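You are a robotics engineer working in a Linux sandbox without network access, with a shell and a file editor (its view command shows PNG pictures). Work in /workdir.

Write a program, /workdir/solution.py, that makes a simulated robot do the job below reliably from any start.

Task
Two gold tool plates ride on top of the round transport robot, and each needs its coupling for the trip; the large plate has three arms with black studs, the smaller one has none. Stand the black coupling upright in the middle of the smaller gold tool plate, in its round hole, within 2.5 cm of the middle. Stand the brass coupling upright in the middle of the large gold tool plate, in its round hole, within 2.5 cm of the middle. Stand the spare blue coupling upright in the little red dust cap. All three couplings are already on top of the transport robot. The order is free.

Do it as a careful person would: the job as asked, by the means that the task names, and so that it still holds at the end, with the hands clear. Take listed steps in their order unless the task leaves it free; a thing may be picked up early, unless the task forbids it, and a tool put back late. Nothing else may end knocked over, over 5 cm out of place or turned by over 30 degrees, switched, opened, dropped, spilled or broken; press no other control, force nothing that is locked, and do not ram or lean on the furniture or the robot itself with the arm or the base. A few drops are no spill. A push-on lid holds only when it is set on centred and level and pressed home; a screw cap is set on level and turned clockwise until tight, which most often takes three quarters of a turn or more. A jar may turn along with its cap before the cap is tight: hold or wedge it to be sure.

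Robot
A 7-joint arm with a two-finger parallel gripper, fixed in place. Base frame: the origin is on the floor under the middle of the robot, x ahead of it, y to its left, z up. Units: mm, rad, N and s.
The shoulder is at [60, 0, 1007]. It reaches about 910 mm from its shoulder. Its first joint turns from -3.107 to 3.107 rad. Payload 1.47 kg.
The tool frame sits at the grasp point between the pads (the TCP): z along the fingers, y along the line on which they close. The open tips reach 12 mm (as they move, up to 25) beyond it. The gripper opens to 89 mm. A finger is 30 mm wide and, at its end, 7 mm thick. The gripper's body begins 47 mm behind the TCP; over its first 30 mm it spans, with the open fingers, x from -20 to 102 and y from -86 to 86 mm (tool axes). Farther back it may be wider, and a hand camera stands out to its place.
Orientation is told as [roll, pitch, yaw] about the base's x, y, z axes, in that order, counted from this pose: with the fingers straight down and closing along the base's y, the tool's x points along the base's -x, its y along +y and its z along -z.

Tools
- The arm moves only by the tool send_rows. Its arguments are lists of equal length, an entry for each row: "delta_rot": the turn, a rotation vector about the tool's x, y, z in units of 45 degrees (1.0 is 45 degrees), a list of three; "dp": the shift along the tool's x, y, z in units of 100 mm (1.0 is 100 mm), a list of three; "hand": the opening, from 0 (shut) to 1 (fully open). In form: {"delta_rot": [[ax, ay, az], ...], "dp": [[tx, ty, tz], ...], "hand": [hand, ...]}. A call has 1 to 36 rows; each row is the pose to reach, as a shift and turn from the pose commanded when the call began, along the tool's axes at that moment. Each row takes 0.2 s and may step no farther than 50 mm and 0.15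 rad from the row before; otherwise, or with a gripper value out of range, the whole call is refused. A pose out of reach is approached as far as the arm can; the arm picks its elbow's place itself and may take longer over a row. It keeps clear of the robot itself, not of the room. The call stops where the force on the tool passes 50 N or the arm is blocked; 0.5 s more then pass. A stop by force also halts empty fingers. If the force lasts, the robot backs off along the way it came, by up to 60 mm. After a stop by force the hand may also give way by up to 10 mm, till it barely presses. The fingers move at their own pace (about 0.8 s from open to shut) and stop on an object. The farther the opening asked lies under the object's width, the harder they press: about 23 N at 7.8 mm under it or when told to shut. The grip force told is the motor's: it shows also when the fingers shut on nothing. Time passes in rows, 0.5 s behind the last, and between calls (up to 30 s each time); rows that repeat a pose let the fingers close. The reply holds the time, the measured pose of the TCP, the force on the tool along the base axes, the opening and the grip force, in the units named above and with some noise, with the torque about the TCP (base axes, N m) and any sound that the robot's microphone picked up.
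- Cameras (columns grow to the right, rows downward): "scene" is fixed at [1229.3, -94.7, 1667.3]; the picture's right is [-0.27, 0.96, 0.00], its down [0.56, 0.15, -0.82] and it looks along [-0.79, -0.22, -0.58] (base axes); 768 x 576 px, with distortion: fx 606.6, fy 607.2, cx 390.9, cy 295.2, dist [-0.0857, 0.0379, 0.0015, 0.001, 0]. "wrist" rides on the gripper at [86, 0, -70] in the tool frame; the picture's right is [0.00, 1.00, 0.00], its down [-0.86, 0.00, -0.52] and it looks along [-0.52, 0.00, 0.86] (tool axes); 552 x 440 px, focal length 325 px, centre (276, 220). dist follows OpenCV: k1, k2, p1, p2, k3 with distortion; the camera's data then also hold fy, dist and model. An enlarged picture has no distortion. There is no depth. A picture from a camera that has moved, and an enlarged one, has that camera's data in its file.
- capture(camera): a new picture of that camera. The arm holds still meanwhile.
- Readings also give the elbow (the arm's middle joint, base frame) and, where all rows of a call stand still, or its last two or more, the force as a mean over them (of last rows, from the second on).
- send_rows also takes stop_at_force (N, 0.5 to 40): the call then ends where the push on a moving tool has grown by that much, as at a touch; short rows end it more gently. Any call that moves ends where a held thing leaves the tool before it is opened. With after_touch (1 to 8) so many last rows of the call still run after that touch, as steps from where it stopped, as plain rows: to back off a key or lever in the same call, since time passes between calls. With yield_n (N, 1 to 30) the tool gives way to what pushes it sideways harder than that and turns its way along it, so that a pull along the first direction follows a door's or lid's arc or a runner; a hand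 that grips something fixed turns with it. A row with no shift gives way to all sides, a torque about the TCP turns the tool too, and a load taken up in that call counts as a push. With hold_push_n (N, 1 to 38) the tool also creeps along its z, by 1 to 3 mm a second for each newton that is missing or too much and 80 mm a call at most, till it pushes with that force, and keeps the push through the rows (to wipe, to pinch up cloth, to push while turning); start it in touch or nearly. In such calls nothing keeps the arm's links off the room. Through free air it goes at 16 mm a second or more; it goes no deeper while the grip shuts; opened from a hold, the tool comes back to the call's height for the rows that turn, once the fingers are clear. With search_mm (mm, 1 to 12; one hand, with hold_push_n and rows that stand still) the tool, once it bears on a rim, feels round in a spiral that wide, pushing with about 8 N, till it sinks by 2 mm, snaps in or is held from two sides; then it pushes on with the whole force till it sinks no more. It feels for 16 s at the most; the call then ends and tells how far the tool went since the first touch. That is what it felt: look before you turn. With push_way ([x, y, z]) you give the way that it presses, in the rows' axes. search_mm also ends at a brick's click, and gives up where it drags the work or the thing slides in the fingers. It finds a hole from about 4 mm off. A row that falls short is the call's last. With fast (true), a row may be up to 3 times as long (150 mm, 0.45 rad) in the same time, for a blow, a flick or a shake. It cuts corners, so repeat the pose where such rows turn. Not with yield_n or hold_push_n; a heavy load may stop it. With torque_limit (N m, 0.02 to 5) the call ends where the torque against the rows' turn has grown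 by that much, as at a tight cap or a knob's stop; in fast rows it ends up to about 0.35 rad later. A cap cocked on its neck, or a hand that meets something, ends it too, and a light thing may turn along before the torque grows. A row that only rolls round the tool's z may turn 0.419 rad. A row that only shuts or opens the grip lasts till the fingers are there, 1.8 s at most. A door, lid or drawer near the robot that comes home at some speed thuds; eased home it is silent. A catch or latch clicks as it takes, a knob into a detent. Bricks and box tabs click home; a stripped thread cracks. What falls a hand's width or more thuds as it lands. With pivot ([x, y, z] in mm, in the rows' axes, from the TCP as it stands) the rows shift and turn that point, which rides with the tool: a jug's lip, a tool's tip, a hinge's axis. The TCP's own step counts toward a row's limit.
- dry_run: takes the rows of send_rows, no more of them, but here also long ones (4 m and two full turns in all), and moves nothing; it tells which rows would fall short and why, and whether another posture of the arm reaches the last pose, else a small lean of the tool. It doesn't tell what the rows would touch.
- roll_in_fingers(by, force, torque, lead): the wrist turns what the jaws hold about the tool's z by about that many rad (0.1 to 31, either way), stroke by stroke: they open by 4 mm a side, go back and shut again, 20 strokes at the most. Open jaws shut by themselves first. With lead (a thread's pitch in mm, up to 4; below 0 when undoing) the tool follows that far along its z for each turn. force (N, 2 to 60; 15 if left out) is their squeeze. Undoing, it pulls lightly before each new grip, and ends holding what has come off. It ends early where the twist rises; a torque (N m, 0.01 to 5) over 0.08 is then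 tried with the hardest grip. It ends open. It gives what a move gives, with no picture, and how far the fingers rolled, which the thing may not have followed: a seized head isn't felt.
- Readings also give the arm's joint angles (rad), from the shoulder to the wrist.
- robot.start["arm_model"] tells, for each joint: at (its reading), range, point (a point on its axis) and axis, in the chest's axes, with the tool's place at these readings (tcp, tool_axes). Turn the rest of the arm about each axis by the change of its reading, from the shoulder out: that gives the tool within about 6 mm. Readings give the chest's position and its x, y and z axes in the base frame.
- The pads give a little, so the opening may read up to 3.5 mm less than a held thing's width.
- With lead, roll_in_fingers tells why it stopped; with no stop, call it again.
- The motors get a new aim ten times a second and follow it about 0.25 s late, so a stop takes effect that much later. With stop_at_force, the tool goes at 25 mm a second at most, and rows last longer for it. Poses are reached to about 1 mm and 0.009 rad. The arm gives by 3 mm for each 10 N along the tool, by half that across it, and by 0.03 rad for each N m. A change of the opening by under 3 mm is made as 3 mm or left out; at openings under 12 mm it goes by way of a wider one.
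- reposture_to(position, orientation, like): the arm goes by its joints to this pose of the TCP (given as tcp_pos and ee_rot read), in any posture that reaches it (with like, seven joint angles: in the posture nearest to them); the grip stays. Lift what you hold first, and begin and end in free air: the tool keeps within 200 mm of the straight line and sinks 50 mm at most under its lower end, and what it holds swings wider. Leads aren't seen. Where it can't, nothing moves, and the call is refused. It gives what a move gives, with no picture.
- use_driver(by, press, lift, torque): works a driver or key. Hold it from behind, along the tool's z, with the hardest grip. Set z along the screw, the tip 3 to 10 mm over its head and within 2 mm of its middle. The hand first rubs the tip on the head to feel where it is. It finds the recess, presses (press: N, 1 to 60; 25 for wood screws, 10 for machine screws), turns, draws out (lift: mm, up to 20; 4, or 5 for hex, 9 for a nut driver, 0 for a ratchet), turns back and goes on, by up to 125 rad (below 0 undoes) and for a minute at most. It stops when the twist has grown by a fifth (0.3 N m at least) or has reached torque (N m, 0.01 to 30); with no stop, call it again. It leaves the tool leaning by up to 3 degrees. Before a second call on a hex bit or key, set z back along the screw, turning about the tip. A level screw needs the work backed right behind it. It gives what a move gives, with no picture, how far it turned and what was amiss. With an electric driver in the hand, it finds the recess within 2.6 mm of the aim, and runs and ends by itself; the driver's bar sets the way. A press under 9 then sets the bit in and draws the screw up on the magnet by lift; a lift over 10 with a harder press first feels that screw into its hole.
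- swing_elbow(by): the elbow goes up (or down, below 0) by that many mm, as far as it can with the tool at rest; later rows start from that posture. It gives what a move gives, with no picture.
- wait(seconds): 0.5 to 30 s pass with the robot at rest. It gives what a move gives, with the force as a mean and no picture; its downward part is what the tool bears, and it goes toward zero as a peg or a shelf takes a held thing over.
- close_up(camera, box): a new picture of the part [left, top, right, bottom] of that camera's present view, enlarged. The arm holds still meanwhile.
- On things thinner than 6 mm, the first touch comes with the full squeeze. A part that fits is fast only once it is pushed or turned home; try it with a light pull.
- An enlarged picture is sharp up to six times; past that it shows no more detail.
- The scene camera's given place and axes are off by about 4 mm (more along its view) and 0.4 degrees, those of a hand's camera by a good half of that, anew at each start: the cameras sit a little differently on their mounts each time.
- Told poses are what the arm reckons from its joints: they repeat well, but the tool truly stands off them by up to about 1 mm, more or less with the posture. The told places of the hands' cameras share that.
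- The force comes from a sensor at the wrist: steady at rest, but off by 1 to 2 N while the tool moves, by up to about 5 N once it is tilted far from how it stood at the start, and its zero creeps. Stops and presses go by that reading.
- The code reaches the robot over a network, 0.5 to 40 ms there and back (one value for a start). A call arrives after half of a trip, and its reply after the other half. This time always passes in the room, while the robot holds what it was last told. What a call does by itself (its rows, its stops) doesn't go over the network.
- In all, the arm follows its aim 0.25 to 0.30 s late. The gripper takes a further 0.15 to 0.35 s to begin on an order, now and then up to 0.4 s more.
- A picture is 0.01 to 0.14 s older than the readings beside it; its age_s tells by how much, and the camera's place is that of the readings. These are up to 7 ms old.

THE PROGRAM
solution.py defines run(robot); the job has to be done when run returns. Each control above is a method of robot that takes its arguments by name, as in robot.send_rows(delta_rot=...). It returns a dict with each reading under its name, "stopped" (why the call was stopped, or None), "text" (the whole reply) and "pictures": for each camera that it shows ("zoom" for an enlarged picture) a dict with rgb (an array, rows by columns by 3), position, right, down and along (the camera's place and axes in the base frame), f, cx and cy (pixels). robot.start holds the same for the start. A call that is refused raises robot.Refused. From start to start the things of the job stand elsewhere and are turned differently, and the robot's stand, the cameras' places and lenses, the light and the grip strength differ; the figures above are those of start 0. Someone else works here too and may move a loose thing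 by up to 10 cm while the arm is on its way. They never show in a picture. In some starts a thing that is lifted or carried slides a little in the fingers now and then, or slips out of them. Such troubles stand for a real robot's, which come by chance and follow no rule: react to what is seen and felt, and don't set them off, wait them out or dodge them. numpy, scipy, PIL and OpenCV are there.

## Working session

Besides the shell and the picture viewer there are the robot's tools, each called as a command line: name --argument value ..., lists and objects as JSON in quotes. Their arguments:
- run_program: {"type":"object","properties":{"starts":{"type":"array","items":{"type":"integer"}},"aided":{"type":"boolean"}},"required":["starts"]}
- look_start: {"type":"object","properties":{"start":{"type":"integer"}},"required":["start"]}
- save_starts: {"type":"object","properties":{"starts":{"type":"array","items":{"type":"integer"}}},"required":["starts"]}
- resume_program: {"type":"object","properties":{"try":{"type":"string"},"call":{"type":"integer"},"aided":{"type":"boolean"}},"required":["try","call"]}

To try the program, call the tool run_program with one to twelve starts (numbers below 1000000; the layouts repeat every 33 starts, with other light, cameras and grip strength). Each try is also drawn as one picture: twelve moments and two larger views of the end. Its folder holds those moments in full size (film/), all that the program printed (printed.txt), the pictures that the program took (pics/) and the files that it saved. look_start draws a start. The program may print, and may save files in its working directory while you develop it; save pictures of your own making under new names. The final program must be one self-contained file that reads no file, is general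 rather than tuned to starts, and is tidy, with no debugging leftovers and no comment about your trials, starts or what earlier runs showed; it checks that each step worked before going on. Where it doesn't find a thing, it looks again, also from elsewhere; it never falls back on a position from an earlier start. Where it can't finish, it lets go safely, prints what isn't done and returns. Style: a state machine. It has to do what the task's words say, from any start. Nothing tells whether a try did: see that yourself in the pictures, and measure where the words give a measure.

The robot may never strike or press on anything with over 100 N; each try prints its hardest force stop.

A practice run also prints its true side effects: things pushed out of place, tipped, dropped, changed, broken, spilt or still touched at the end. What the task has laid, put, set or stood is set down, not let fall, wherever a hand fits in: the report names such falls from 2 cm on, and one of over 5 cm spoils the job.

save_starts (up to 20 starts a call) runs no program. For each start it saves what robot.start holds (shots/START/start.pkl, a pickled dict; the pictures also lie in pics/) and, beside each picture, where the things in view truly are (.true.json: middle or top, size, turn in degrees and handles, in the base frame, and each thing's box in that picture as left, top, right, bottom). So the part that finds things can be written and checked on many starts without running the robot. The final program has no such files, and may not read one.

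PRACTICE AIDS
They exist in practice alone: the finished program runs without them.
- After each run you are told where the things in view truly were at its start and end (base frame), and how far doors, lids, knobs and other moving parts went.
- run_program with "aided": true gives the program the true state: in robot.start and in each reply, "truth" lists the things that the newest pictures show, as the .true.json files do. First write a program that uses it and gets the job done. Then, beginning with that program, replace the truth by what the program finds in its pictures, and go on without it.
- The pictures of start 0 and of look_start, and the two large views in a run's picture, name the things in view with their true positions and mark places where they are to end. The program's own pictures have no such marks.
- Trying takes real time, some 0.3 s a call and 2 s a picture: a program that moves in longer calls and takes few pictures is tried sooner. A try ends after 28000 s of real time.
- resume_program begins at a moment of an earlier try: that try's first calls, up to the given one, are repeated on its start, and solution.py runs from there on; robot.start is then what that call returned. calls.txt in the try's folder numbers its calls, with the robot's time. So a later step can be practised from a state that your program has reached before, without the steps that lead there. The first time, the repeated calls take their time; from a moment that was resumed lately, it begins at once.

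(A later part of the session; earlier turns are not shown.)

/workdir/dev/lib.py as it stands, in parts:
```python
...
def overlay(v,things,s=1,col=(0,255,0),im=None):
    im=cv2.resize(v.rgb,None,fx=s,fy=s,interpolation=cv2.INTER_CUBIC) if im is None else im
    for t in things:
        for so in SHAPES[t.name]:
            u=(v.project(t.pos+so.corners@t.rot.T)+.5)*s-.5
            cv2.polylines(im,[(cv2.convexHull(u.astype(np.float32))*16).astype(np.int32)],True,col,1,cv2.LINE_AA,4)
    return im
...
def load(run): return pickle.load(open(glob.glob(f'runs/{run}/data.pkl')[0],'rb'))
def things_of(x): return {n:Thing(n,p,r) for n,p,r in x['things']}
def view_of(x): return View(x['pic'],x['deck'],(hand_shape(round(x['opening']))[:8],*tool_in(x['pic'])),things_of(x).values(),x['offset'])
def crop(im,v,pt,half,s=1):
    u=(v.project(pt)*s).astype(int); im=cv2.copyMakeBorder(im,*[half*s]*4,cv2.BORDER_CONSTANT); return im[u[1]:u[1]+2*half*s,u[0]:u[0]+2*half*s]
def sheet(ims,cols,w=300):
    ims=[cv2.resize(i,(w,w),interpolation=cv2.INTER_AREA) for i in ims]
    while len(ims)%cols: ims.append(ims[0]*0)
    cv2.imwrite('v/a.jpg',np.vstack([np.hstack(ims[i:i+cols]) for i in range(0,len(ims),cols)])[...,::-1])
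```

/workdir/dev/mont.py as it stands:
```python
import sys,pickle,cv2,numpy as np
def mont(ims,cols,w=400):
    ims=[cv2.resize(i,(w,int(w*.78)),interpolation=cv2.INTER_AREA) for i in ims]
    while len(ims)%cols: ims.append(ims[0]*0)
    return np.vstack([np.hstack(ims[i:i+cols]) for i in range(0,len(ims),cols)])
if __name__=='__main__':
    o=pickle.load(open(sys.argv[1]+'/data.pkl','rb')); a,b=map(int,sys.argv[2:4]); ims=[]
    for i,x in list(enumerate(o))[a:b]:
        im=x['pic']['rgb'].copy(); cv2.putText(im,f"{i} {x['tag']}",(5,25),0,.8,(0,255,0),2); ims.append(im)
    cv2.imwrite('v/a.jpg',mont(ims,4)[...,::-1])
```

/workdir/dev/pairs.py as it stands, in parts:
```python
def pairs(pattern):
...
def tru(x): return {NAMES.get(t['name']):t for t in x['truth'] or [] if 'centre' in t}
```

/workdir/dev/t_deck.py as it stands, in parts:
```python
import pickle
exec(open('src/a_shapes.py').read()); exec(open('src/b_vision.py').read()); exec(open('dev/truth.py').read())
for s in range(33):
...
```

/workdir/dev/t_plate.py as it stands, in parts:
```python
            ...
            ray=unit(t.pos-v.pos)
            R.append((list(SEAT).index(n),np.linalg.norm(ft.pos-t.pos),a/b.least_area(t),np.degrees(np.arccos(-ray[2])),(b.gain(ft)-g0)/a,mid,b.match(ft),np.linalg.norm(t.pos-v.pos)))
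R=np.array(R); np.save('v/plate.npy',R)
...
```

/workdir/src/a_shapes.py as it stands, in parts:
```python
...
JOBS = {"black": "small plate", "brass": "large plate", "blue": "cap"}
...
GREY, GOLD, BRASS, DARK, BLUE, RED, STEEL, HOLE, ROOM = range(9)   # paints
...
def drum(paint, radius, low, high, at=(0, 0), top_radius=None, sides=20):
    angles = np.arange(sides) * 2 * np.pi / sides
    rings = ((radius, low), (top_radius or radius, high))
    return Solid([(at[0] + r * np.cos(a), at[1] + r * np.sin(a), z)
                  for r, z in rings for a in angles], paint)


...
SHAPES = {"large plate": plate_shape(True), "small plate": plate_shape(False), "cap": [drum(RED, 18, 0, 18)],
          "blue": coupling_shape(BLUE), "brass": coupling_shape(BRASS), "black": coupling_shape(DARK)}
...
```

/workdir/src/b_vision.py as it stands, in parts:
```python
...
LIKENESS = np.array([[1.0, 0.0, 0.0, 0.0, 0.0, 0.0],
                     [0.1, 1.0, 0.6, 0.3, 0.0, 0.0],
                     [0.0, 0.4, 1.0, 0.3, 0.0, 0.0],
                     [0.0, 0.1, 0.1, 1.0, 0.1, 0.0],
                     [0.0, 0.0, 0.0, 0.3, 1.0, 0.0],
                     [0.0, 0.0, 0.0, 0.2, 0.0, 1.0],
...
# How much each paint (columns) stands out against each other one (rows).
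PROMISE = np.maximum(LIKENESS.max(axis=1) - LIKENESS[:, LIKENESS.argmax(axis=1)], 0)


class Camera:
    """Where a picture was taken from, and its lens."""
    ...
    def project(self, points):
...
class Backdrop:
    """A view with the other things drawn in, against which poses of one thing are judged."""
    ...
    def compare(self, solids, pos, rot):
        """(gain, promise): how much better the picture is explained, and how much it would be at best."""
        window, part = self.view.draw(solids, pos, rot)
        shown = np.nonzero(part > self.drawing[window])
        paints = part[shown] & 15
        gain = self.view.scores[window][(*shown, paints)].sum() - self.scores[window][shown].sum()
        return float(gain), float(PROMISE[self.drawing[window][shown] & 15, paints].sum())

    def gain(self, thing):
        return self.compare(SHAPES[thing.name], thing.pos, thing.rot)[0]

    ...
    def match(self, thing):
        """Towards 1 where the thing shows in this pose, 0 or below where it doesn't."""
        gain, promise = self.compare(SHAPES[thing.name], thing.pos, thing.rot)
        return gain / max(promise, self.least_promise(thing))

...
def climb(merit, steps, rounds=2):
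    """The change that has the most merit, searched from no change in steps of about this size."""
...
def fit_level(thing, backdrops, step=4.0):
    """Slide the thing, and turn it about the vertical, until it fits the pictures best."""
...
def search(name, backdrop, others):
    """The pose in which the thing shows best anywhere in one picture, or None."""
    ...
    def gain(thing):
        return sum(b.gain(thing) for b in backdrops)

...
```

```bash
cd /workdir && for f in dev/harness.py dev/truth.py dev/lib.py dev/pairs.py dev/t_phantom.py dev/t_scene.py dev/x_drop.py dev/t_plan.py sum.sh last.sh; do echo "## $f"; cat $f; done
```

```text
## dev/harness.py


import pickle,time,traceback
class Spy:
    def __init__(s,robot):
        s.r=robot; s.start=robot.start; s.Refused=robot.Refused; s.raw={}; s.shots=[]; s.job=None; s.state=''; s.note(robot.start); s.log=open('log.txt','w'); s.jl=open('joints.txt','w'); s.low=-99
    def note(s,r):
        for t in r.get('truth') or []:
            if t['name'] in NAMES and 'centre' in t: s.raw[NAMES[t['name']]]=t
    def __getattr__(s,k):
        f=getattr(s.r,k)
        def g(**a):
            r=f(**a); s.note(r)
            if k=='capture':
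                j=s.job; T=lambda t:(t.name,t.pos,t.rot)
                s.shots.append(dict(tag=s.state,cam=a['camera'],pic=r['pictures'][a['camera']],truth=r.get('truth'),opening=j.arm.gap,pos=j.arm.pos,rot=j.arm.rot,name=j.queue[0] if j.queue else None,
                   things=[T(t) for t in j.things.values()],deck=j.eyes.deck,offset=j.eyes.offset,load=j.arm.load and T(j.arm.load)))
            if r.get('stopped') and not (a.get('stop_at_force')==2.5 and 'changed by' in r['stopped']): s.p('      stop:','SLIP' if 'left the tool' in r['stopped'] else r['stopped'][:70],np.round(r['tcp_pos']),r['contact_force'],'gap',r['opening'])
            if r.get('elbow') and k!='capture':
                print(r['time_s'],s.state,k,r['tcp_pos'],r['ee_rot'],r['elbow'],r['joint angles'],file=s.jl,flush=True)
                if r['elbow'][2]<1130 and r['time_s']>s.low+30: s.low=r['time_s']; s.p('      LOW ELBOW',r['elbow'])
            return r
        return g
    def local(s,n):
        tr={NAMES.get(t['name']):t for t in s.shots[-1]['truth'] or []}
        if n not in tr or s.shots[-1]['cam']!='wrist': return None
        pos,rot=tool_in(s.shots[-1]['pic']); return rot.T@(np.array(tr[n]['centre'])-pos)
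    def slide(s,n):
        a=s.local(n); b=getattr(s,'base',None)
        if a is None or b is None or not s.job.arm.holds: return ''
        d=a-b
        return f' SLID {d.round(1)}' if np.hypot(d[0],d[2])>2.2 else ''
    def p(s,*a): print(*a,file=s.log,flush=True)
    def err(s,n):
        j=s.job; t=j.things.get(n); r=s.raw.get(n)
        if t is None or r is None: return f'{n}:-'
        if n in JOBS:
            e=t.middle-np.array(r['centre'])-[0,0,.5]
            return f"{n}@{t.middle.round().astype(int)} e{e.round(1)} lean {np.degrees(t.lean):.0f}/{r['tilt']}"+(f" az {np.degrees(np.arctan2(t.axis[1],t.axis[0])):.0f}" if t.lean>.2 else '')
        return f"{n} e{(t.pos-from_truth([r])[n].pos)[:2].round(1)}"
def drive(spy,job,state):
    while state:
        spy.state=n=state.__name__; name=job.queue[0] if job.queue else None; t=time.process_time(); k=len(spy.shots)
        state=state(); nx=state and state.__name__
        if n=='choose' and k==len(spy.shots): continue
        s=f"{job.arm.reading['time_s']:.0f}s #{len(spy.shots)-1} {n}>{nx} cpu{time.process_time()-t:.0f} "
        if n=='begin': s+=f"off {job.eyes.offset.round(1)} "+' '.join(spy.err(k) for k in SHAPES if k not in JOBS)
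        elif n=='plan' and nx=='approach':
            s+=f"{'END' if is_endwise(job.hold) else ''}t{np.degrees(hold_tilt(job.hold)):.0f} pick {job.pick.cost:.0f} {np.degrees(stance(job.pick.pos,job.pick.rot)[3:]).round()} {job.place.kind} {job.place.cost:.0f} {np.degrees(stance(job.place.pos,job.place.rot)[3:]).round()}"
        elif name:
            s+=spy.err(name)
            if n in('carry','lower'): s+=' '+spy.err(JOBS[name])+spy.slide(name)
            if n=='approach': spy.base=spy.local(name)
            if n=='grasp': s+=f' gap {job.arm.gap}'
            if n in('lower','stir','feel'): s+=f' touch {job.arm.pos[2]-job.place.pos[2]:.1f}'
        spy.p(s)
def run(robot):
    spy=Spy(robot); job=spy.job=Job(spy)
    try:
        if 'prepare' in globals(): drive(spy,job,prepare(spy,job))
        else: drive(spy,job,job.begin)
    except Exception: spy.p(traceback.format_exc()); print('CRASH')
    if spy.raw:
        spy.capture(camera='scene'); W=from_truth(spy.raw.values())
        res=[(n,round(float(np.linalg.norm((W[n].pos-W[g].pos)[:2])),1),spy.raw[n]['centre'][2],spy.raw[n]['tilt']) for n,g in JOBS.items()]
        spy.p('RESULT',res)
    pickle.dump(spy.shots,open('data.pkl','wb'))
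## dev/truth.py
NAMES={'black coupling':'black','brass coupling':'brass','blue coupling':'blue','dust cap':'cap','tool plate':'small plate','large tool plate':'large plate'}
def from_truth(truth):
    W={}
    for t in truth or []:
        n=NAMES.get(t['name'])
        if not n: continue
        c=np.array(t.get('centre',t.get('top')),float); yaw=np.radians(t['yaw'])
        if n=='small plate': W[n]=standing(n,c[:2]+(turn(yaw*UP)@[-8.7,-.5,0])[:2],yaw)
        elif n=='large plate': W[n]=standing(n,c[:2]+(turn(yaw*UP)@[9.5,-.3,0])[:2],yaw)
        elif n=='cap': W[n]=standing(n,c[:2])
        else: W[n]=Thing(n,c-27.5*UP,np.eye(3))
    return W
## dev/lib.py
import pickle,glob,time,sys,json
for f in sorted(glob.glob('src/*.py')): exec(open(f).read())
exec(open('dev/truth.py').read())
sys.path.insert(0,'dev')
from mont import mont
np.set_printoptions(precision=2,suppress=True,linewidth=200)
PAL=np.array([[128,128,128],[220,200,60],[255,120,0],[0,0,0],[0,0,255],[255,0,0]],np.float32)
def toolpose(p):
    R=np.column_stack([p['right'],p['down'],p['along']])@CAMERA_AXES.T
    return p['position']-R@CAMERA_AT,R
def overlay(v,things,s=1,col=(0,255,0),im=None):
    im=cv2.resize(v.rgb,None,fx=s,fy=s,interpolation=cv2.INTER_CUBIC) if im is None else im
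    for t in things:
        for so in SHAPES[t.name]:
            u=(v.project(t.pos+so.corners@t.rot.T)+.5)*s-.5
            cv2.polylines(im,[(cv2.convexHull(u.astype(np.float32))*16).astype(np.int32)],True,col,1,cv2.LINE_AA,4)
    return im
def paints(v): return (PAL[v.scores[...,:6].argmax(2)]).astype(np.uint8)
def startof(s): return pickle.load(open(f'shots/{s}/start.pkl','rb'))
def truth_of(s):
    f=glob.glob(f'shots/{s}/**/*scene*.true.json',recursive=True)[0]; j=json.load(open(f)); return j if isinstance(j,list) else j.get('things',j)
def load(run): return pickle.load(open(glob.glob(f'runs/{run}/data.pkl')[0],'rb'))
def things_of(x): return {n:Thing(n,p,r) for n,p,r in x['things']}
def view_of(x): return View(x['pic'],x['deck'],(hand_shape(round(x['opening']))[:8],*tool_in(x['pic'])),things_of(x).values(),x['offset'])
def crop(im,v,pt,half,s=1):
    u=(v.project(pt)*s).astype(int); im=cv2.copyMakeBorder(im,*[half*s]*4,cv2.BORDER_CONSTANT); return im[u[1]:u[1]+2*half*s,u[0]:u[0]+2*half*s]
def sheet(ims,cols,w=300):
    ims=[cv2.resize(i,(w,w),interpolation=cv2.INTER_AREA) for i in ims]
    while len(ims)%cols: ims.append(ims[0]*0)
    cv2.imwrite('v/a.jpg',np.vstack([np.hstack(ims[i:i+cols]) for i in range(0,len(ims),cols)])[...,::-1])
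## dev/pairs.py
def pairs(pattern):
    out=[]
    for f in sorted(glob.glob(f'runs/{pattern}')):
        D=load(f[5:]); keys=set()
        for i in range(len(D)-1):
            a,b=D[i],D[i+1]
            if a['tag']!='inspect' or b['tag']!='inspect' or a['name']!=b['name'] or a['cam']!='wrist' or b['cam']!='wrist': continue
            if not 60<np.linalg.norm(a['pos']-b['pos'])<200 or abs(radius(a['pos'])-radius(b['pos']))>1: continue
            k=(a['name'],tuple((a['pos']/8).round()),tuple((b['pos']/8).round()))
            if k in keys: continue
            keys.add(k); out.append((f[5:],i,a,b))
    return out
def tru(x): return {NAMES.get(t['name']):t for t in x['truth'] or [] if 'centre' in t}
## dev/t_phantom.py
exec(open('dev/lib.py').read()); exec(open('dev/pairs.py').read())
P=pairs(sys.argv[1]); print(len(P)); R=[]; ims=[]
for run,i,a,b in P:
    V=[view_of(a),view_of(b)]; W=things_of(b); n=a['name']; T={**tru(a),**tru(b)}
    if n not in T: continue
    others=[w for k,w in W.items() if k!=n]; B=[Backdrop(v,others) for v in V]
    t=coupling_pose(n,B,others); c=np.array(T[n]['centre'])
    def mouth(t): return mouth_contrast(V,grid(t.pos,18,.5),t.pos[2]+55)[24:-24,24:-24].max()
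    if t is None: print(run,i,n,'NONE',c,T[n]['tilt']); continue
    ok=np.linalg.norm(t.middle-c)<8
    R.append((n,ok,t.lean<.01,min(x.match(t) for x in B),mouth(t) if t.lean<.01 else np.nan,T[n]['tilt']))
    if not ok or abs(np.degrees(t.lean)-T[n]['tilt'])>6: print(run,i,n,'WRONG',(t.middle-c).round(),round(np.degrees(t.lean)),T[n]['tilt'],R[-1][3:5])
    full=others+[t]
    for m in JOBS:
        B=[Backdrop(v,full) for v in V]; s=[search(m,x,full) for x in B]
        for k,(q,x) in enumerate(zip(s,B)):
            if q and min(np.linalg.norm(q.middle-np.array(T[j]['centre'])) for j in JOBS if j in T)>25:
                R.append((m,'single',q.lean<.01,x.match(q),0,0))
                if x.match(q)>.45: ims.append((x.match(q),crop(overlay(V[k],[q],2),V[k],q.middle,70,2)))
        if all(s):
            q=coupling_pose(m,B,full)
            if q and min(np.linalg.norm(q.middle-np.array(T[j]['centre'])) for j in JOBS if j in T)>25:
                R.append((m,'phantom',q.lean<.01,min(x.match(q) for x in B),mouth(q) if q.lean<.01 else np.nan,0))
for n in JOBS:
    for kind in (True,'single','phantom'):
        for up in (True,False):
            r=np.array([x[3:5] for x in R if x[0]==n and x[1]==kind and x[2]==up])
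            if len(r): print(n,kind,'up' if up else 'lie',len(r),'match',np.percentile(r[:,0],[0,10,50,90,100]),'mouth',np.percentile(r[:,1],[0,10,50,100]))
ims.sort(key=lambda x:-x[0]); print(len(ims))
if ims: sheet([i for _,i in ims[:24]],6,260)
## dev/t_scene.py
exec(open('dev/lib.py').read())
ORDER=['large plate','small plate','cap','blue','brass','black']
ims=[]
for s in eval(sys.argv[1]):
    st=startof(s); p=st['pictures']['scene']; t=time.time(); deck=find_deck(Camera(p))
    v=View(p,deck,(hand_shape(89),*toolpose(st['pictures']['wrist']))); T=from_truth(truth_of(s)); W={}; out=''
    for n in ORDER:
        b=Backdrop(v,W.values()); f=search(n,b,W.values())
        if f is None: out+=f' | {n[:5]} NONE'; continue
        W[n]=f; e=np.linalg.norm((f.pos-T[n].pos)); dy=np.degrees(Rotation.from_matrix(f.rot@T[n].rot.T).magnitude()) if 'plate' in n else np.degrees(f.lean)
        out+=f" | {e:3.0f} {dy:2.0f} m{b.match(f):.2f}"+('!!' if e>27 or dy>8 else '')
    print(s,out,round(time.time()-t,1))
    if '!!' in out or 'NONE' in out:
        u=v.project(np.r_[deck,DECK]).astype(int); w=np.s_[max(u[1]-190,0):u[1]+170,max(u[0]-230,0):u[0]+230]; w2=tuple(slice(2*k.start,2*k.stop) for k in w)
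        ims+=[overlay(v,W.values(),2)[w2],paints(v)[w]]
if ims: cv2.imwrite('v/a.jpg',mont(ims[:16],4,480)[...,::-1])
## dev/x_drop.py

def prepare(spy,job):
    """Practice: let each coupling fall over a plate, and record views of where it came to rest."""
    rng=np.random.default_rng(int(abs(spy.start['tcp_pos'][0]*10+spy.start['tcp_pos'][1]*7))+SEED)
    left={n:DROPS for n in JOBS}
    def carry():
        arm=job.arm; n=job.name
        if not arm.holds or not left[n] or job.place.kind!='seat': return Job.carry(job)
        left[n]-=1
        g=job.things[JOBS[n] if n!='blue' else rng.choice(['small plate','large plate'])]
        a=rng.uniform(0,7); r=rng.uniform(15,85); xy=g.pos[:2]+r*np.array([np.cos(a),np.sin(a)])
        rot=tool_axes(bearing(xy),max(.7,hold_tilt(arm.load)))
        foot=np.r_[xy,DECK+75]; arm.travel(foot-rot@arm.load.pos,rot)
        spy.p('      DROP',n,g.name,round(r)); arm.grip(FULL_OPENING); spy.wait(seconds=1.5)
        return job.lost
    job.carry=carry
    return job.begin
SEED=0; DROPS=1
## dev/t_plan.py
exec(open('dev/lib.py').read())
rng=np.random.default_rng(int(sys.argv[2]) if len(sys.argv)>2 else 0)
def desc(m):
    if not m: return 'NONE'
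    h,a,b=m; return f"{'END' if is_endwise(h) else ''}t{np.degrees(hold_tilt(h)):.0f} pick {a.cost:.0f} {np.degrees(stance(a.pos,a.rot)[3:]).round().astype(int)} {b.kind} {b.cost:.0f} {np.degrees(stance(b.pos,b.rot)[3:]).round().astype(int)}"
for s in range(33):
    W=from_truth(truth_of(s)); deck=find_deck(Camera(startof(s)['pictures']['scene'])); out=''; t=time.time()
    if sys.argv[1]=='up':
        for n,g in JOBS.items():
            obs=[w for k,w in W.items() if k!=n]; m=best_move(W[n],W[g],free_spots(deck,obs,W[n].pos),obs,[])
            out+=f" | t{np.degrees(hold_tilt(m[0])):.0f} {m[1].cost:2.0f} {m[2].kind} {m[2].cost:2.0f}"; W[n]=standing(n,W[g].pos,0,SEAT[g])
        print(s,out,round(time.time()-t,1))
    else:
        n=list(JOBS)[s%3]; obs=[w for k,w in W.items() if k!=n]
        while 1:
            c=W[n].pos+np.r_[rng.normal(0,70,2),LYING_HEIGHT]; az=rng.uniform(-np.pi,np.pi); th=leaning(n,c,az,LYING)
            pts=th.pos+np.vstack([x.corners for x in SHAPES[n]])@th.rot.T; d=min(o.distance(pts) for o in obs)
            if d>0 and np.linalg.norm(c[:2]-deck)<330: break
        m=best_move(th,W[JOBS[n]],free_spots(deck,obs,c),obs,[])
        print(s,f"r{radius(c):.0f} az{np.degrees(wrap(az-bearing(c))):.0f} gap{min(d,99):.0f}",desc(m),round(time.time()-t,1))
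## sum.sh
#!/bin/bash
n=${1:-$(ls runs | tail -1 | cut -c1-3)}
for d in runs/${n}_*; do f=$d/log.txt; echo "$(basename $d) $(grep 'report>' $f | cut -d' ' -f1) slip$(grep -c SLIP $f) slid$(grep -c SLID $f) retreat$(grep -c ' retreat>' $f) replan$(grep -c ' replan>' $f) feel$(grep -c ' feel>' $f) stir$(grep -c ' stir>' $f) search$(grep -c ' search>' $f) stop$(grep 'stop:' $f | grep -vc SLIP) low$(grep -c LOW $f) err$(grep -c Error $f) $(grep RESULT $f | tr -d "'")"; done
## last.sh
#!/bin/bash
n=$(ls runs | tail -1 | cut -c1-3)
for d in runs/${n}_*; do echo "== $d"; grep -E "${1:-.}" $d/log.txt; done
```

```bash
cd /workdir && grep -l least_area dev/*.py; sed -i 's/least_area/least_promise/g' dev/*.py; (OMP_NUM_THREADS=1 python dev/t_scene.py "range(73)" > v/scene.txt 2>&1 &) ; OMP_NUM_THREADS=1 python dev/t_phantom.py '017_*' 2>&1 | tail -30; sleep 5; grep -E '!!|NONE|Error' v/scene.txt; wc -l v/scene.txt; python - <<'E'
import re,numpy as np
R=[[float(x) for x in re.findall(r'm(\d\.\d+)',l)] for l in open('/workdir/v/scene.txt')]
R=np.array([r for r in R if len(r)==6]); print(len(R)); print(np.percentile(R,[0,10,50,100],axis=0))
E
```

```text
dev/t2.py
dev/t_plate.py
017_start0 23 brass WRONG [-2. 10. 34.] 43 0 (0.3851558694929331, nan)
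017_start0 37 brass WRONG [-3. 12. 37.] 139 0 (0.3937753621400004, nan)
017_start14 32 brass WRONG [-4.  1. 13.] 167 0 (0.2980704428267404, nan)
017_start15 1 black NONE [ 275. -433. 1067.] 0
017_start16 17 brass NONE [ 395. -354. 1075.] 0
017_start16 31 brass WRONG [-9. -1. 13.] 11 0 (0.2502258828345372, nan)
017_start17 22 brass WRONG [ 0. -0. 16.] 164 0 (0.36041078011469435, nan)
017_start19 1 black NONE [ 271. -368. 1067.] 0
017_start19 5 black NONE [ 185. -336. 1067.] 0
017_start19 6 black NONE [ 185. -336. 1067.] 0
017_start19 10 black NONE [ 185. -336. 1067.] 0
017_start19 11 black NONE [ 185. -336. 1067.] 0
017_start19 68 black NONE [ 185. -336. 1067.] 0
017_start20 1 black NONE [ 414.  139. 1067.] 0
017_start6 2 black NONE [ 239. -364. 1067.] 0
017_start6 18 brass WRONG [ 7. 15. 36.] 50 0 (0.4439256052764816, nan)
017_start8 15 black NONE [ 428. -221. 1055.] 85
black True up 28 match [0.51 0.59 0.77 0.83 0.91] mouth [1.54 1.55 1.62 1.74]
black True lie 8 match [0.6  0.6  0.68 0.83 0.84] mouth [nan nan nan nan]
black single up 52 match [0.26 0.36 0.79 0.96 0.97] mouth [0. 0. 0. 0.]
black single lie 55 match [0.28 0.44 0.73 0.97 0.99] mouth [0. 0. 0. 0.]
black phantom up 2 match [0.39 0.4  0.42 0.44 0.44] mouth [0. 0. 0. 0.]
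black phantom lie 1 match [0.34 0.34 0.34 0.34 0.34] mouth [nan nan nan nan]
brass True up 29 match [0.34 0.35 0.69 0.78 0.79] mouth [0.88 0.91 1.15 1.66]
brass True lie 2 match [0.73 0.73 0.73 0.74 0.74] mouth [nan nan nan nan]
brass single up 9 match [0.26 0.26 0.28 0.43 0.46] mouth [0. 0. 0. 0.]
brass single lie 3 match [0.33 0.33 0.33 0.4  0.42] mouth [0. 0. 0. 0.]
blue True up 26 match [0.81 0.83 0.86 0.89 0.9 ] mouth [1.16 1.22 1.34 1.53]
blue True lie 3 match [0.78 0.78 0.81 0.82 0.83] mouth [nan nan nan nan]
91
0  |  12  1 m0.61 |  11  0 m0.66 |   8  0 m0.95 |   8  0 m0.75 |  12  0 m0.55 | 237  0 m0.93!! 4.0
1  |   8  0 m0.74 |  13  0 m0.66 |  12  0 m0.93 |  10  0 m0.82 |   9  0 m0.72 | 327  0 m0.97!! 2.6
2  |  18  0 m0.76 |  23  1 m0.79 |  21  0 m0.91 |  25  0 m0.75 |  20  0 m0.49 | 446 87 m0.97!! 2.2
3  |  11  0 m0.75 |  16  0 m0.69 |  14  0 m0.93 |  14  0 m0.84 |  10  0 m0.75 | 149  0 m0.95!! 3.4
5  |   4  0 m0.66 |   4  1 m0.62 |   4  0 m0.91 |   4  0 m0.76 |   4  0 m0.67 | 465 87 m0.85!! 3.7
6  |   6  0 m0.73 |   5  1 m0.56 |   5  0 m0.93 |   7  0 m0.80 |   9  0 m0.65 | 166  0 m0.93!! 4.8
7  |  13  1 m0.79 |  18  1 m0.77 |  22  0 m0.92 |  18  0 m0.82 |  16  0 m0.69 | 464 87 m0.99!! 3.9
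8  |   5  0 m0.83 |   4  2 m0.83 |   4  0 m0.92 |   5  0 m0.82 |   6  0 m0.55 | 270 87 m0.96!! 4.1
9  |   2  1 m0.85 |   2  1 m0.74 |   3  0 m0.95 |   3  0 m0.86 |   3  0 m0.70 | 375 87 m0.97!! 4.1
10  |   8  0 m0.79 |  13  0 m0.65 |   9  0 m0.92 |   8  0 m0.86 |   8  0 m0.68 | 494 87 m0.98!! 2.2
12  |   5  1 m0.75 |   8  1 m0.65 |   6  0 m0.95 |  11  0 m0.77 |   8  0 m0.71 | 262  0 m0.90!! 2.8
14  |   6  0 m0.81 |   4  1 m0.76 |   8  0 m0.89 |   6  0 m0.78 |   7  0 m0.58 | 427  0 m0.91!! 1.8
16  |   7  1 m0.70 |   8  0 m0.74 |   6  0 m0.95 |   8  0 m0.85 |   7  0 m0.60 | 325  0 m0.96!! 2.5
17  |  10  0 m0.82 |  13  1 m0.81 |  12  0 m0.92 |  11  0 m0.87 |   9  0 m0.59 | 431  0 m0.96!! 2.4
18  |   9  1 m0.74 |   8  1 m0.49 |  11  0 m0.90 |   8  0 m0.78 |  11  0 m0.69 | 535  0 m0.97!! 1.9
20  |   6  0 m0.83 |   3  1 m0.80 |   5  0 m0.91 |   4  0 m0.84 |   4  0 m0.56 | 136 87 m1.00!! 2.0
21  |   6  1 m0.81 |   4  1 m0.83 |   2  0 m0.95 |   4  0 m0.89 |   4  0 m0.62 | 282 87 m0.86!! 2.8
22  |   9  1 m0.79 |  10  2 m0.75 |   8  0 m0.95 |   8  0 m0.79 |   9  0 m0.71 | 290 87 m0.89!! 2.8
23  |   7  1 m0.74 |  10  1 m0.71 |  10  0 m0.95 |   8  0 m0.85 |   9  0 m0.63 | 393  0 m0.96!! 3.0
24  |   4  0 m0.77 |   6  1 m0.78 |   5  0 m0.92 |   5  0 m0.80 |   5  0 m0.66 | 489  0 m0.89!! 1.8
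26  |   5  1 m0.69 |   4  1 m0.70 |   5  0 m0.91 |   1  0 m0.83 |   4  0 m0.62 | 476  0 m0.91!! 2.1
27  |   9  1 m0.66 |  17  0 m0.64 |  16  0 m0.88 |  13  0 m0.78 |  17  0 m0.50 | 469  0 m0.97!! 2.0
28  |   2  1 m0.71 |   2  1 m0.79 |   2  0 m0.89 |   2  0 m0.79 |   2  0 m0.54 | 295 87 m0.99!! 1.8
30  |   5  1 m0.74 |   5  0 m0.83 |   4  0 m0.91 |   4  0 m0.83 |   3  0 m0.65 | 175 87 m0.90!! 2.1
31  |   4  0 m0.70 |   4  1 m0.80 |   3  0 m0.85 |   4  0 m0.77 |   4  0 m0.51 | 245  0 m0.91!! 2.0
33  |  10  0 m0.74 |  17  0 m0.68 |  14  0 m0.92 |  12  0 m0.87 |  10  0 m0.74 | 359 87 m0.83!! 2.1
34  |  10  1 m0.80 |  12  1 m0.72 |  10  0 m0.93 |   9  0 m0.85 |   9  0 m0.70 | 216  0 m0.96!! 2.1
35  |   6  0 m0.72 |   6  0 m0.79 |   6  0 m0.91 |   8  0 m0.82 |   7  0 m0.57 | 237  0 m0.95!! 2.5
39  |   3  1 m0.76 |   4  1 m0.77 |   4  0 m0.93 |   4  0 m0.78 |   3  0 m0.64 | 350  0 m0.94!! 2.1
40  |   9  0 m0.65 |   6  0 m0.67 |   9  0 m0.90 |   9  0 m0.79 |   6  0 m0.67 | 341  0 m0.84!! 1.7
41  |  12  0 m0.81 |  13  0 m0.81 |  14  0 m0.91 |  14  0 m0.75 |  14  0 m0.57 | 349 87 m0.97!! 2.2
42  |   6  1 m0.82 |  11  1 m0.71 |   9  0 m0.95 |  10  0 m0.88 |   8  0 m0.73 | 322  0 m0.94!! 2.8
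43  |  19  0 m0.74 |  20  0 m0.59 |  17  0 m0.92 |  16  0 m0.86 |  18  0 m0.71 | 422 87 m0.84!! 2.6
44  |   0  0 m0.84 |   2  1 m0.79 |   1  0 m0.87 |   1  0 m0.80 |   1  0 m0.61 | 551 87 m0.97!! 3.1
45  |   6  0 m0.63 |   4  0 m0.71 |   7  0 m0.92 |   7  0 m0.82 |   7  0 m0.61 | 439  0 m0.95!! 2.1
46  |  10  0 m0.69 |   7  0 m0.85 |  11  0 m0.89 |   9  0 m0.76 |  10  0 m0.63 | 438  0 m0.84!! 1.9
47  |   5  0 m0.76 |   6  1 m0.81 |   8  0 m0.92 |   9  0 m0.81 |   8  0 m0.58 | 213 87 m0.90!! 2.1
48  |   1  0 m0.75 |   1  0 m0.79 |   1  0 m0.91 |   1  0 m0.77 |   1  0 m0.58 | 210 87 m0.99!! 1.8
50  |  14  0 m0.80 |  20  0 m0.79 |  14  0 m0.95 |  17  0 m0.89 |  14  0 m0.72 | 285  0 m0.94!! 2.0
51  |   5  1 m0.66 |   3  1 m0.77 |   6  0 m0.90 |   3  0 m0.79 |   6  0 m0.68 | 313  0 m0.93!! 2.4
52  |   6  0 m0.75 |   3  0 m0.68 |   2  0 m0.92 |   4  0 m0.70 |   3  0 m0.64 | 221 87 m0.93!! 1.7
53  |   9  0 m0.71 |   5  1 m0.84 |   6  0 m0.92 |   6  0 m0.81 |  10  0 m0.57 | 247 87 m0.98!! 2.0
54  |   3  0 m0.71 |   5  1 m0.74 |   5  0 m0.89 |   6  0 m0.80 |   5  0 m0.51 | 436 87 m0.92!! 2.0
55  |   7  0 m0.80 |   8  0 m0.75 |   8  0 m0.94 |   8  0 m0.84 |   8  0 m0.67 | 254 87 m0.91!! 1.9
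56  |   5  1 m0.76 |   6  1 m0.76 |   9  0 m0.94 |  10  0 m0.83 |  12  0 m0.69 | 564 87 m0.86!! 2.3
58  |   6  0 m0.66 |   8  1 m0.68 |   7  0 m0.93 |   7  0 m0.88 |   8  0 m0.64 | 123  0 m0.99!! 1.9
59  |  15  1 m0.72 |  15  1 m0.84 |  17  0 m0.94 |  15  0 m0.85 |  16  0 m0.66 | 216 87 m0.99!! 3.6
61  |   9  0 m0.67 |  14  1 m0.74 |  12  0 m0.94 |  13  0 m0.88 |   9  0 m0.82 | 320  0 m0.91!! 2.3
62  |   5  0 m0.76 |   7  0 m0.76 |   4  0 m0.93 |   2  0 m0.84 |   3  0 m0.65 | 455  0 m0.95!! 2.8
63  |  11  0 m0.77 |  15  3 m0.69 |  15  0 m0.91 |  12  0 m0.82 |  12  0 m0.65 | 151  0 m0.95!! 4.1
64  |   2  0 m0.74 |   3  0 m0.74 |   2  0 m0.91 |   3  0 m0.80 |   3  0 m0.63 | 417 87 m0.99!! 2.1
66  |   1  1 m0.61 |   1  0 m0.72 |   2  0 m0.92 |   1  0 m0.71 |   2  0 m0.57 | 208 87 m0.91!! 2.1
67  |   9  0 m0.79 |  11  0 m0.70 |   9  0 m0.94 |   8  0 m0.88 |   8  0 m0.74 | 268  0 m0.98!! 2.0
68  |  15  0 m0.73 |   9  0 m0.70 |  14  0 m0.90 |  12  0 m0.80 |  14  0 m0.65 | 242  0 m0.96!! 1.9
70  |  10  0 m0.79 |  14  1 m0.76 |  14  0 m0.88 |  13  0 m0.79 |  15  0 m0.53 | 327 87 m0.99!! 2.0
73 v/scene.txt
73
[[0.61  0.49  0.85  0.7   0.49  0.65 ]
 [0.66  0.652 0.892 0.77  0.542 0.704]
 [0.74  0.75  0.92  0.82  0.64  0.92 ]
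 [0.85  0.85  0.96  0.92  0.82  1.   ]]
```

```bash
cd /workdir && python - <<'E'
p='src/b_vision.py'; s=open(p).read()
s=s.replace("""PROMISE = np.maximum(LIKENESS.max(axis=1) - LIKENESS[:, LIKENESS.argmax(axis=1)], 0)
""","""PROMISE = np.maximum(LIKENESS.max(axis=1) - LIKENESS[:, LIKENESS.argmax(axis=1)], 0)
PROMISE[ROOM] = 1                # the room has all colours, so a match in front of it proves little
""")
open(p,'w').write(s)
E
(OMP_NUM_THREADS=1 python dev/t_scene.py "range(73)" > v/scene.txt 2>&1 &) ; OMP_NUM_THREADS=1 python dev/t_phantom.py '017_*' 2>&1 | tail -30; sleep 5; grep -E '!!|NONE|Error' v/scene.txt | head; wc -l v/scene.txt; python - <<'E'
import re,numpy as np
R=[[float(x) for x in re.findall(r'm(\d\.\d+)',l)] for l in open('/workdir/v/scene.txt')]
R=np.array([r for r in R if len(r)==6]); print(len(R)); print(np.percentile(R,[0,10,50,100],axis=0))
E
```

```text
017_start0 37 brass WRONG [-3. 12. 37.] 139 0 (0.3937753621400004, nan)
017_start14 32 brass WRONG [-4.  1. 13.] 167 0 (0.2980704428267404, nan)
017_start16 17 brass NONE [ 395. -354. 1075.] 0
017_start16 31 brass WRONG [-9. -1. 13.] 11 0 (0.2502258828345372, nan)
017_start17 22 brass WRONG [ 0. -0. 16.] 164 0 (0.36041078011469435, nan)
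017_start19 5 black NONE [ 185. -336. 1067.] 0
017_start19 6 black NONE [ 185. -336. 1067.] 0
017_start19 10 black NONE [ 185. -336. 1067.] 0
017_start19 11 black NONE [ 185. -336. 1067.] 0
017_start19 68 black NONE [ 185. -336. 1067.] 0
017_start6 18 brass WRONG [ 7. 15. 36.] 50 0 (0.4439256052764816, nan)
black True up 32 match [0.51 0.59 0.77 0.84 0.91] mouth [1.54 1.55 1.63 1.75]
black True lie 9 match [0.6  0.6  0.71 0.83 0.84] mouth [nan nan nan nan]
black single up 52 match [0.25 0.26 0.29 0.55 0.85] mouth [0. 0. 0. 0.]
black single lie 22 match [0.25 0.26 0.29 0.44 0.63] mouth [0. 0. 0. 0.]
black phantom up 2 match [0.39 0.4  0.42 0.44 0.44] mouth [0. 0. 0. 0.]
brass True up 29 match [0.34 0.35 0.69 0.77 0.79] mouth [0.88 0.91 1.15 1.66]
brass True lie 2 match [0.73 0.73 0.73 0.74 0.74] mouth [nan nan nan nan]
brass single up 9 match [0.26 0.26 0.28 0.43 0.46] mouth [0. 0. 0. 0.]
brass single lie 3 match [0.33 0.33 0.33 0.4  0.42] mouth [0. 0. 0. 0.]
blue True up 26 match [0.79 0.82 0.86 0.89 0.9 ] mouth [1.16 1.22 1.34 1.53]
blue True lie 3 match [0.78 0.78 0.81 0.82 0.83] mouth [nan nan nan nan]
17
Traceback (most recent call last):
  File "/workdir/dev/t_phantom.py", line 30, in <module>
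    if ims: sheet([i for _,i in ims[:24]],6,260)
            ~~~~~^^^^^^^^^^^^^^^^^^^^^^^^^^^^^^^
  File "<string>", line 28, in sheet
cv2.error: OpenCV(4.12.0) /io/opencv/modules/imgproc/src/resize.cpp:4208: error: (-215:Assertion failed) !ssize.empty() in function 'resize'

27  |   9  1 m0.66 |  17  0 m0.64 |  16  0 m0.88 |  13  0 m0.78 |  17  0 m0.49 |  35 87 m0.56!! 2.3
62  |   5  0 m0.76 |   7  0 m0.76 |   4  0 m0.93 |   2  0 m0.84 |   3  0 m0.65 | 455  0 m0.27!! 2.5
73 v/scene.txt
73
[[0.61  0.49  0.65  0.7   0.49  0.27 ]
 [0.66  0.64  0.872 0.77  0.522 0.572]
 [0.73  0.74  0.92  0.82  0.64  0.7  ]
 [0.85  0.85  0.96  0.92  0.82  0.87 ]]
```

```bash
cd /workdir && cat > dev/t_ghost.py <<'E'
exec(open('dev/lib.py').read()); exec(open('dev/pairs.py').read())
P=pairs(sys.argv[1]); ims=[]
for run,i,a,b in P:
    V=[view_of(a),view_of(b)]; W=things_of(b); T={**tru(a),**tru(b)}
    full=list(W.values())
    for k,v in enumerate(V):
        x=Backdrop(v,full); q=search('black',x,full)
        if q and x.match(q)>.4 and min(np.linalg.norm(q.middle-np.array(T[j]['centre'])) for j in JOBS if j in T)>25:
            u=np.clip(v.project(q.middle).astype(int),70,[481,369]); im=overlay(v,[q],2); im=overlay(v,full,2,(255,0,255),im)
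            c=im[2*u[1]-140:2*u[1]+140,2*u[0]-140:2*u[0]+140].copy(); cv2.putText(c,f'{run[9:]} {i+k} {x.match(q):.2f}',(4,16),0,.55,(255,255,0),2); ims.append((x.match(q),c))
ims.sort(key=lambda x:-x[0]); print(len(ims))
if ims: sheet([i for _,i in ims[:15]],5,280)
E
python dev/t_ghost.py '017_*'
```

```text
24
```

View /workdir/v/a.jpg

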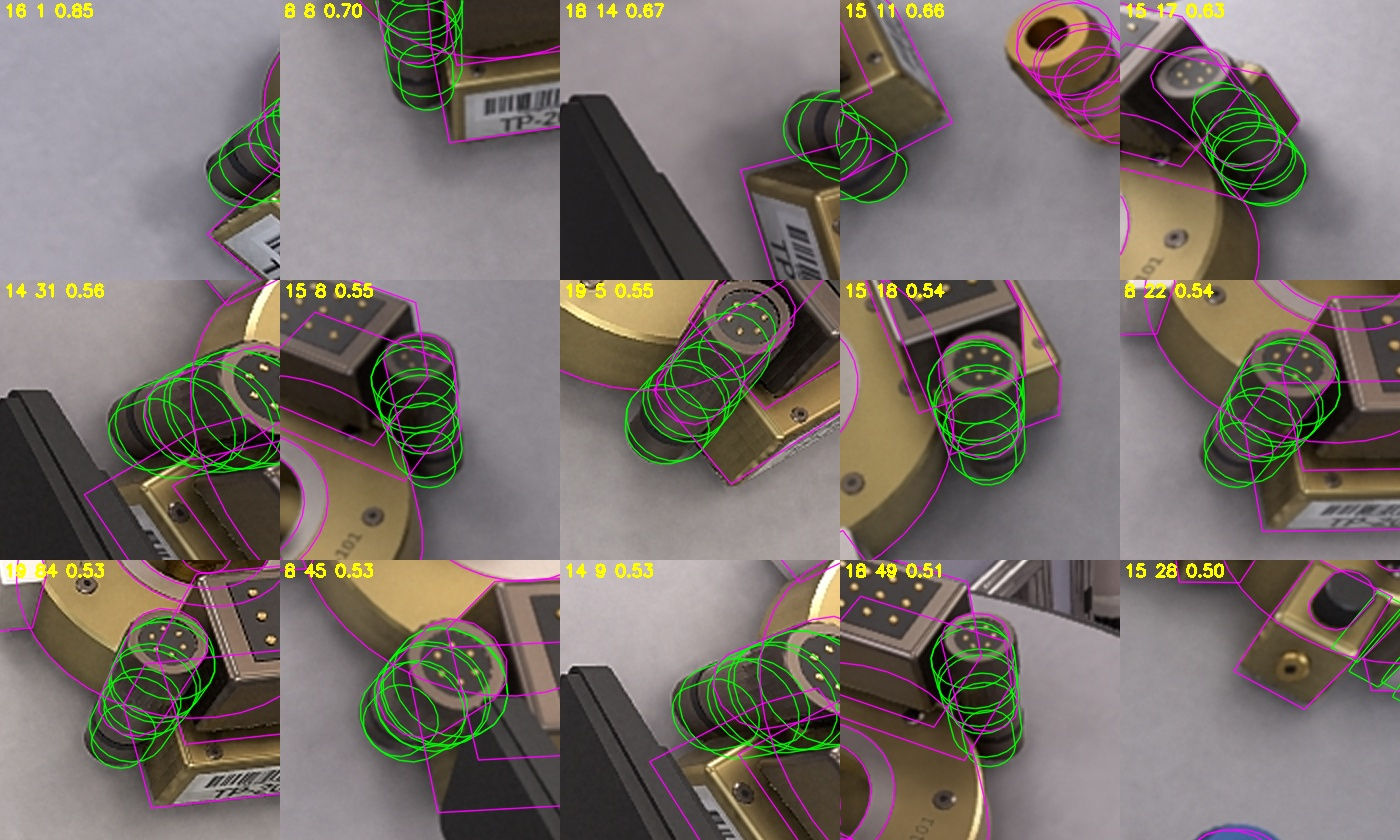

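```bash
cd /workdir && cat > dev/t_plug.py <<'E'
exec(open('dev/lib.py').read()); exec(open('dev/pairs.py').read())
S=[]
for f in sorted(glob.glob('runs/017_*')):
    D=load(f[5:]); last=None
    for i,x in enumerate(D):
        if x['cam']!='wrist' or x['load'] or x['tag']!='inspect': continue
        W=things_of(x); c=Camera(x['pic'],x['offset'])
        for n in ('small plate','large plate'):
            if n not in W: continue
            p=W[n].pos+W[n].rot@[71.5,-42,25]; u=c.project(p); e=W[n].rot.T@(c.pos-p)
            if 70<u[0]<480 and 70<u[1]<300 and e[1]<-40 and np.linalg.norm(e)<330: S.append((f[5:],i,n,x))
print(len(S)); S=S[::max(1,len(S)//36)]
data=[]
for run,i,n,x in S:
    v=view_of(x); W=things_of(x); others=[w for k,w in W.items() if k!=n]; b=Backdrop(v,others); t=fit_level(W[n],[b])
    if b.match(t)>.6: data.append((v,b,t))
print(len(data))
def shape(n,p):
    s=list(SHAPES[n]); x,y,r1,z0,z1,r2,z2=p
    s[6]=drum(DARK,r2,z1,z2,at=(x,y),sides=12); s.append(drum(DARK,r1,z0,z1,at=(x,y),sides=12)); return s
p0=np.array([71.5,-42,9,2,20,12,56.])
def merit(d):
    sh={n:shape(n,p0+d) for n in ('small plate','large plate')}
    return sum(b.compare(sh[t.name],t.pos,t.rot)[0] for v,b,t in data)
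d=climb(merit,[1.5,1.5,1.5,3,3,1.5,3]); print(p0+d,merit(d)-merit(d*0),merit(d)-sum(b.gain(t) for v,b,t in data))
for n in ('small plate','large plate'): SHAPES[n]=shape(n,p0+d)
ims=[]
for v,b,t in data[:24:3]:
    p=t.pos+t.rot@[71.5,-42,25]; ims+=[crop(cv2.resize(v.rgb,None,fx=3,fy=3,interpolation=cv2.INTER_CUBIC),v,p,60,3),crop(overlay(v,[t],3),v,p,60,3)]
sheet(ims,4,340)
E
python dev/t_plug.py
```

```text
28
28
[ 72.16 -42.19  11.27  -0.92  19.81  11.36  55.59] 3011.03125 6771.392578125
```

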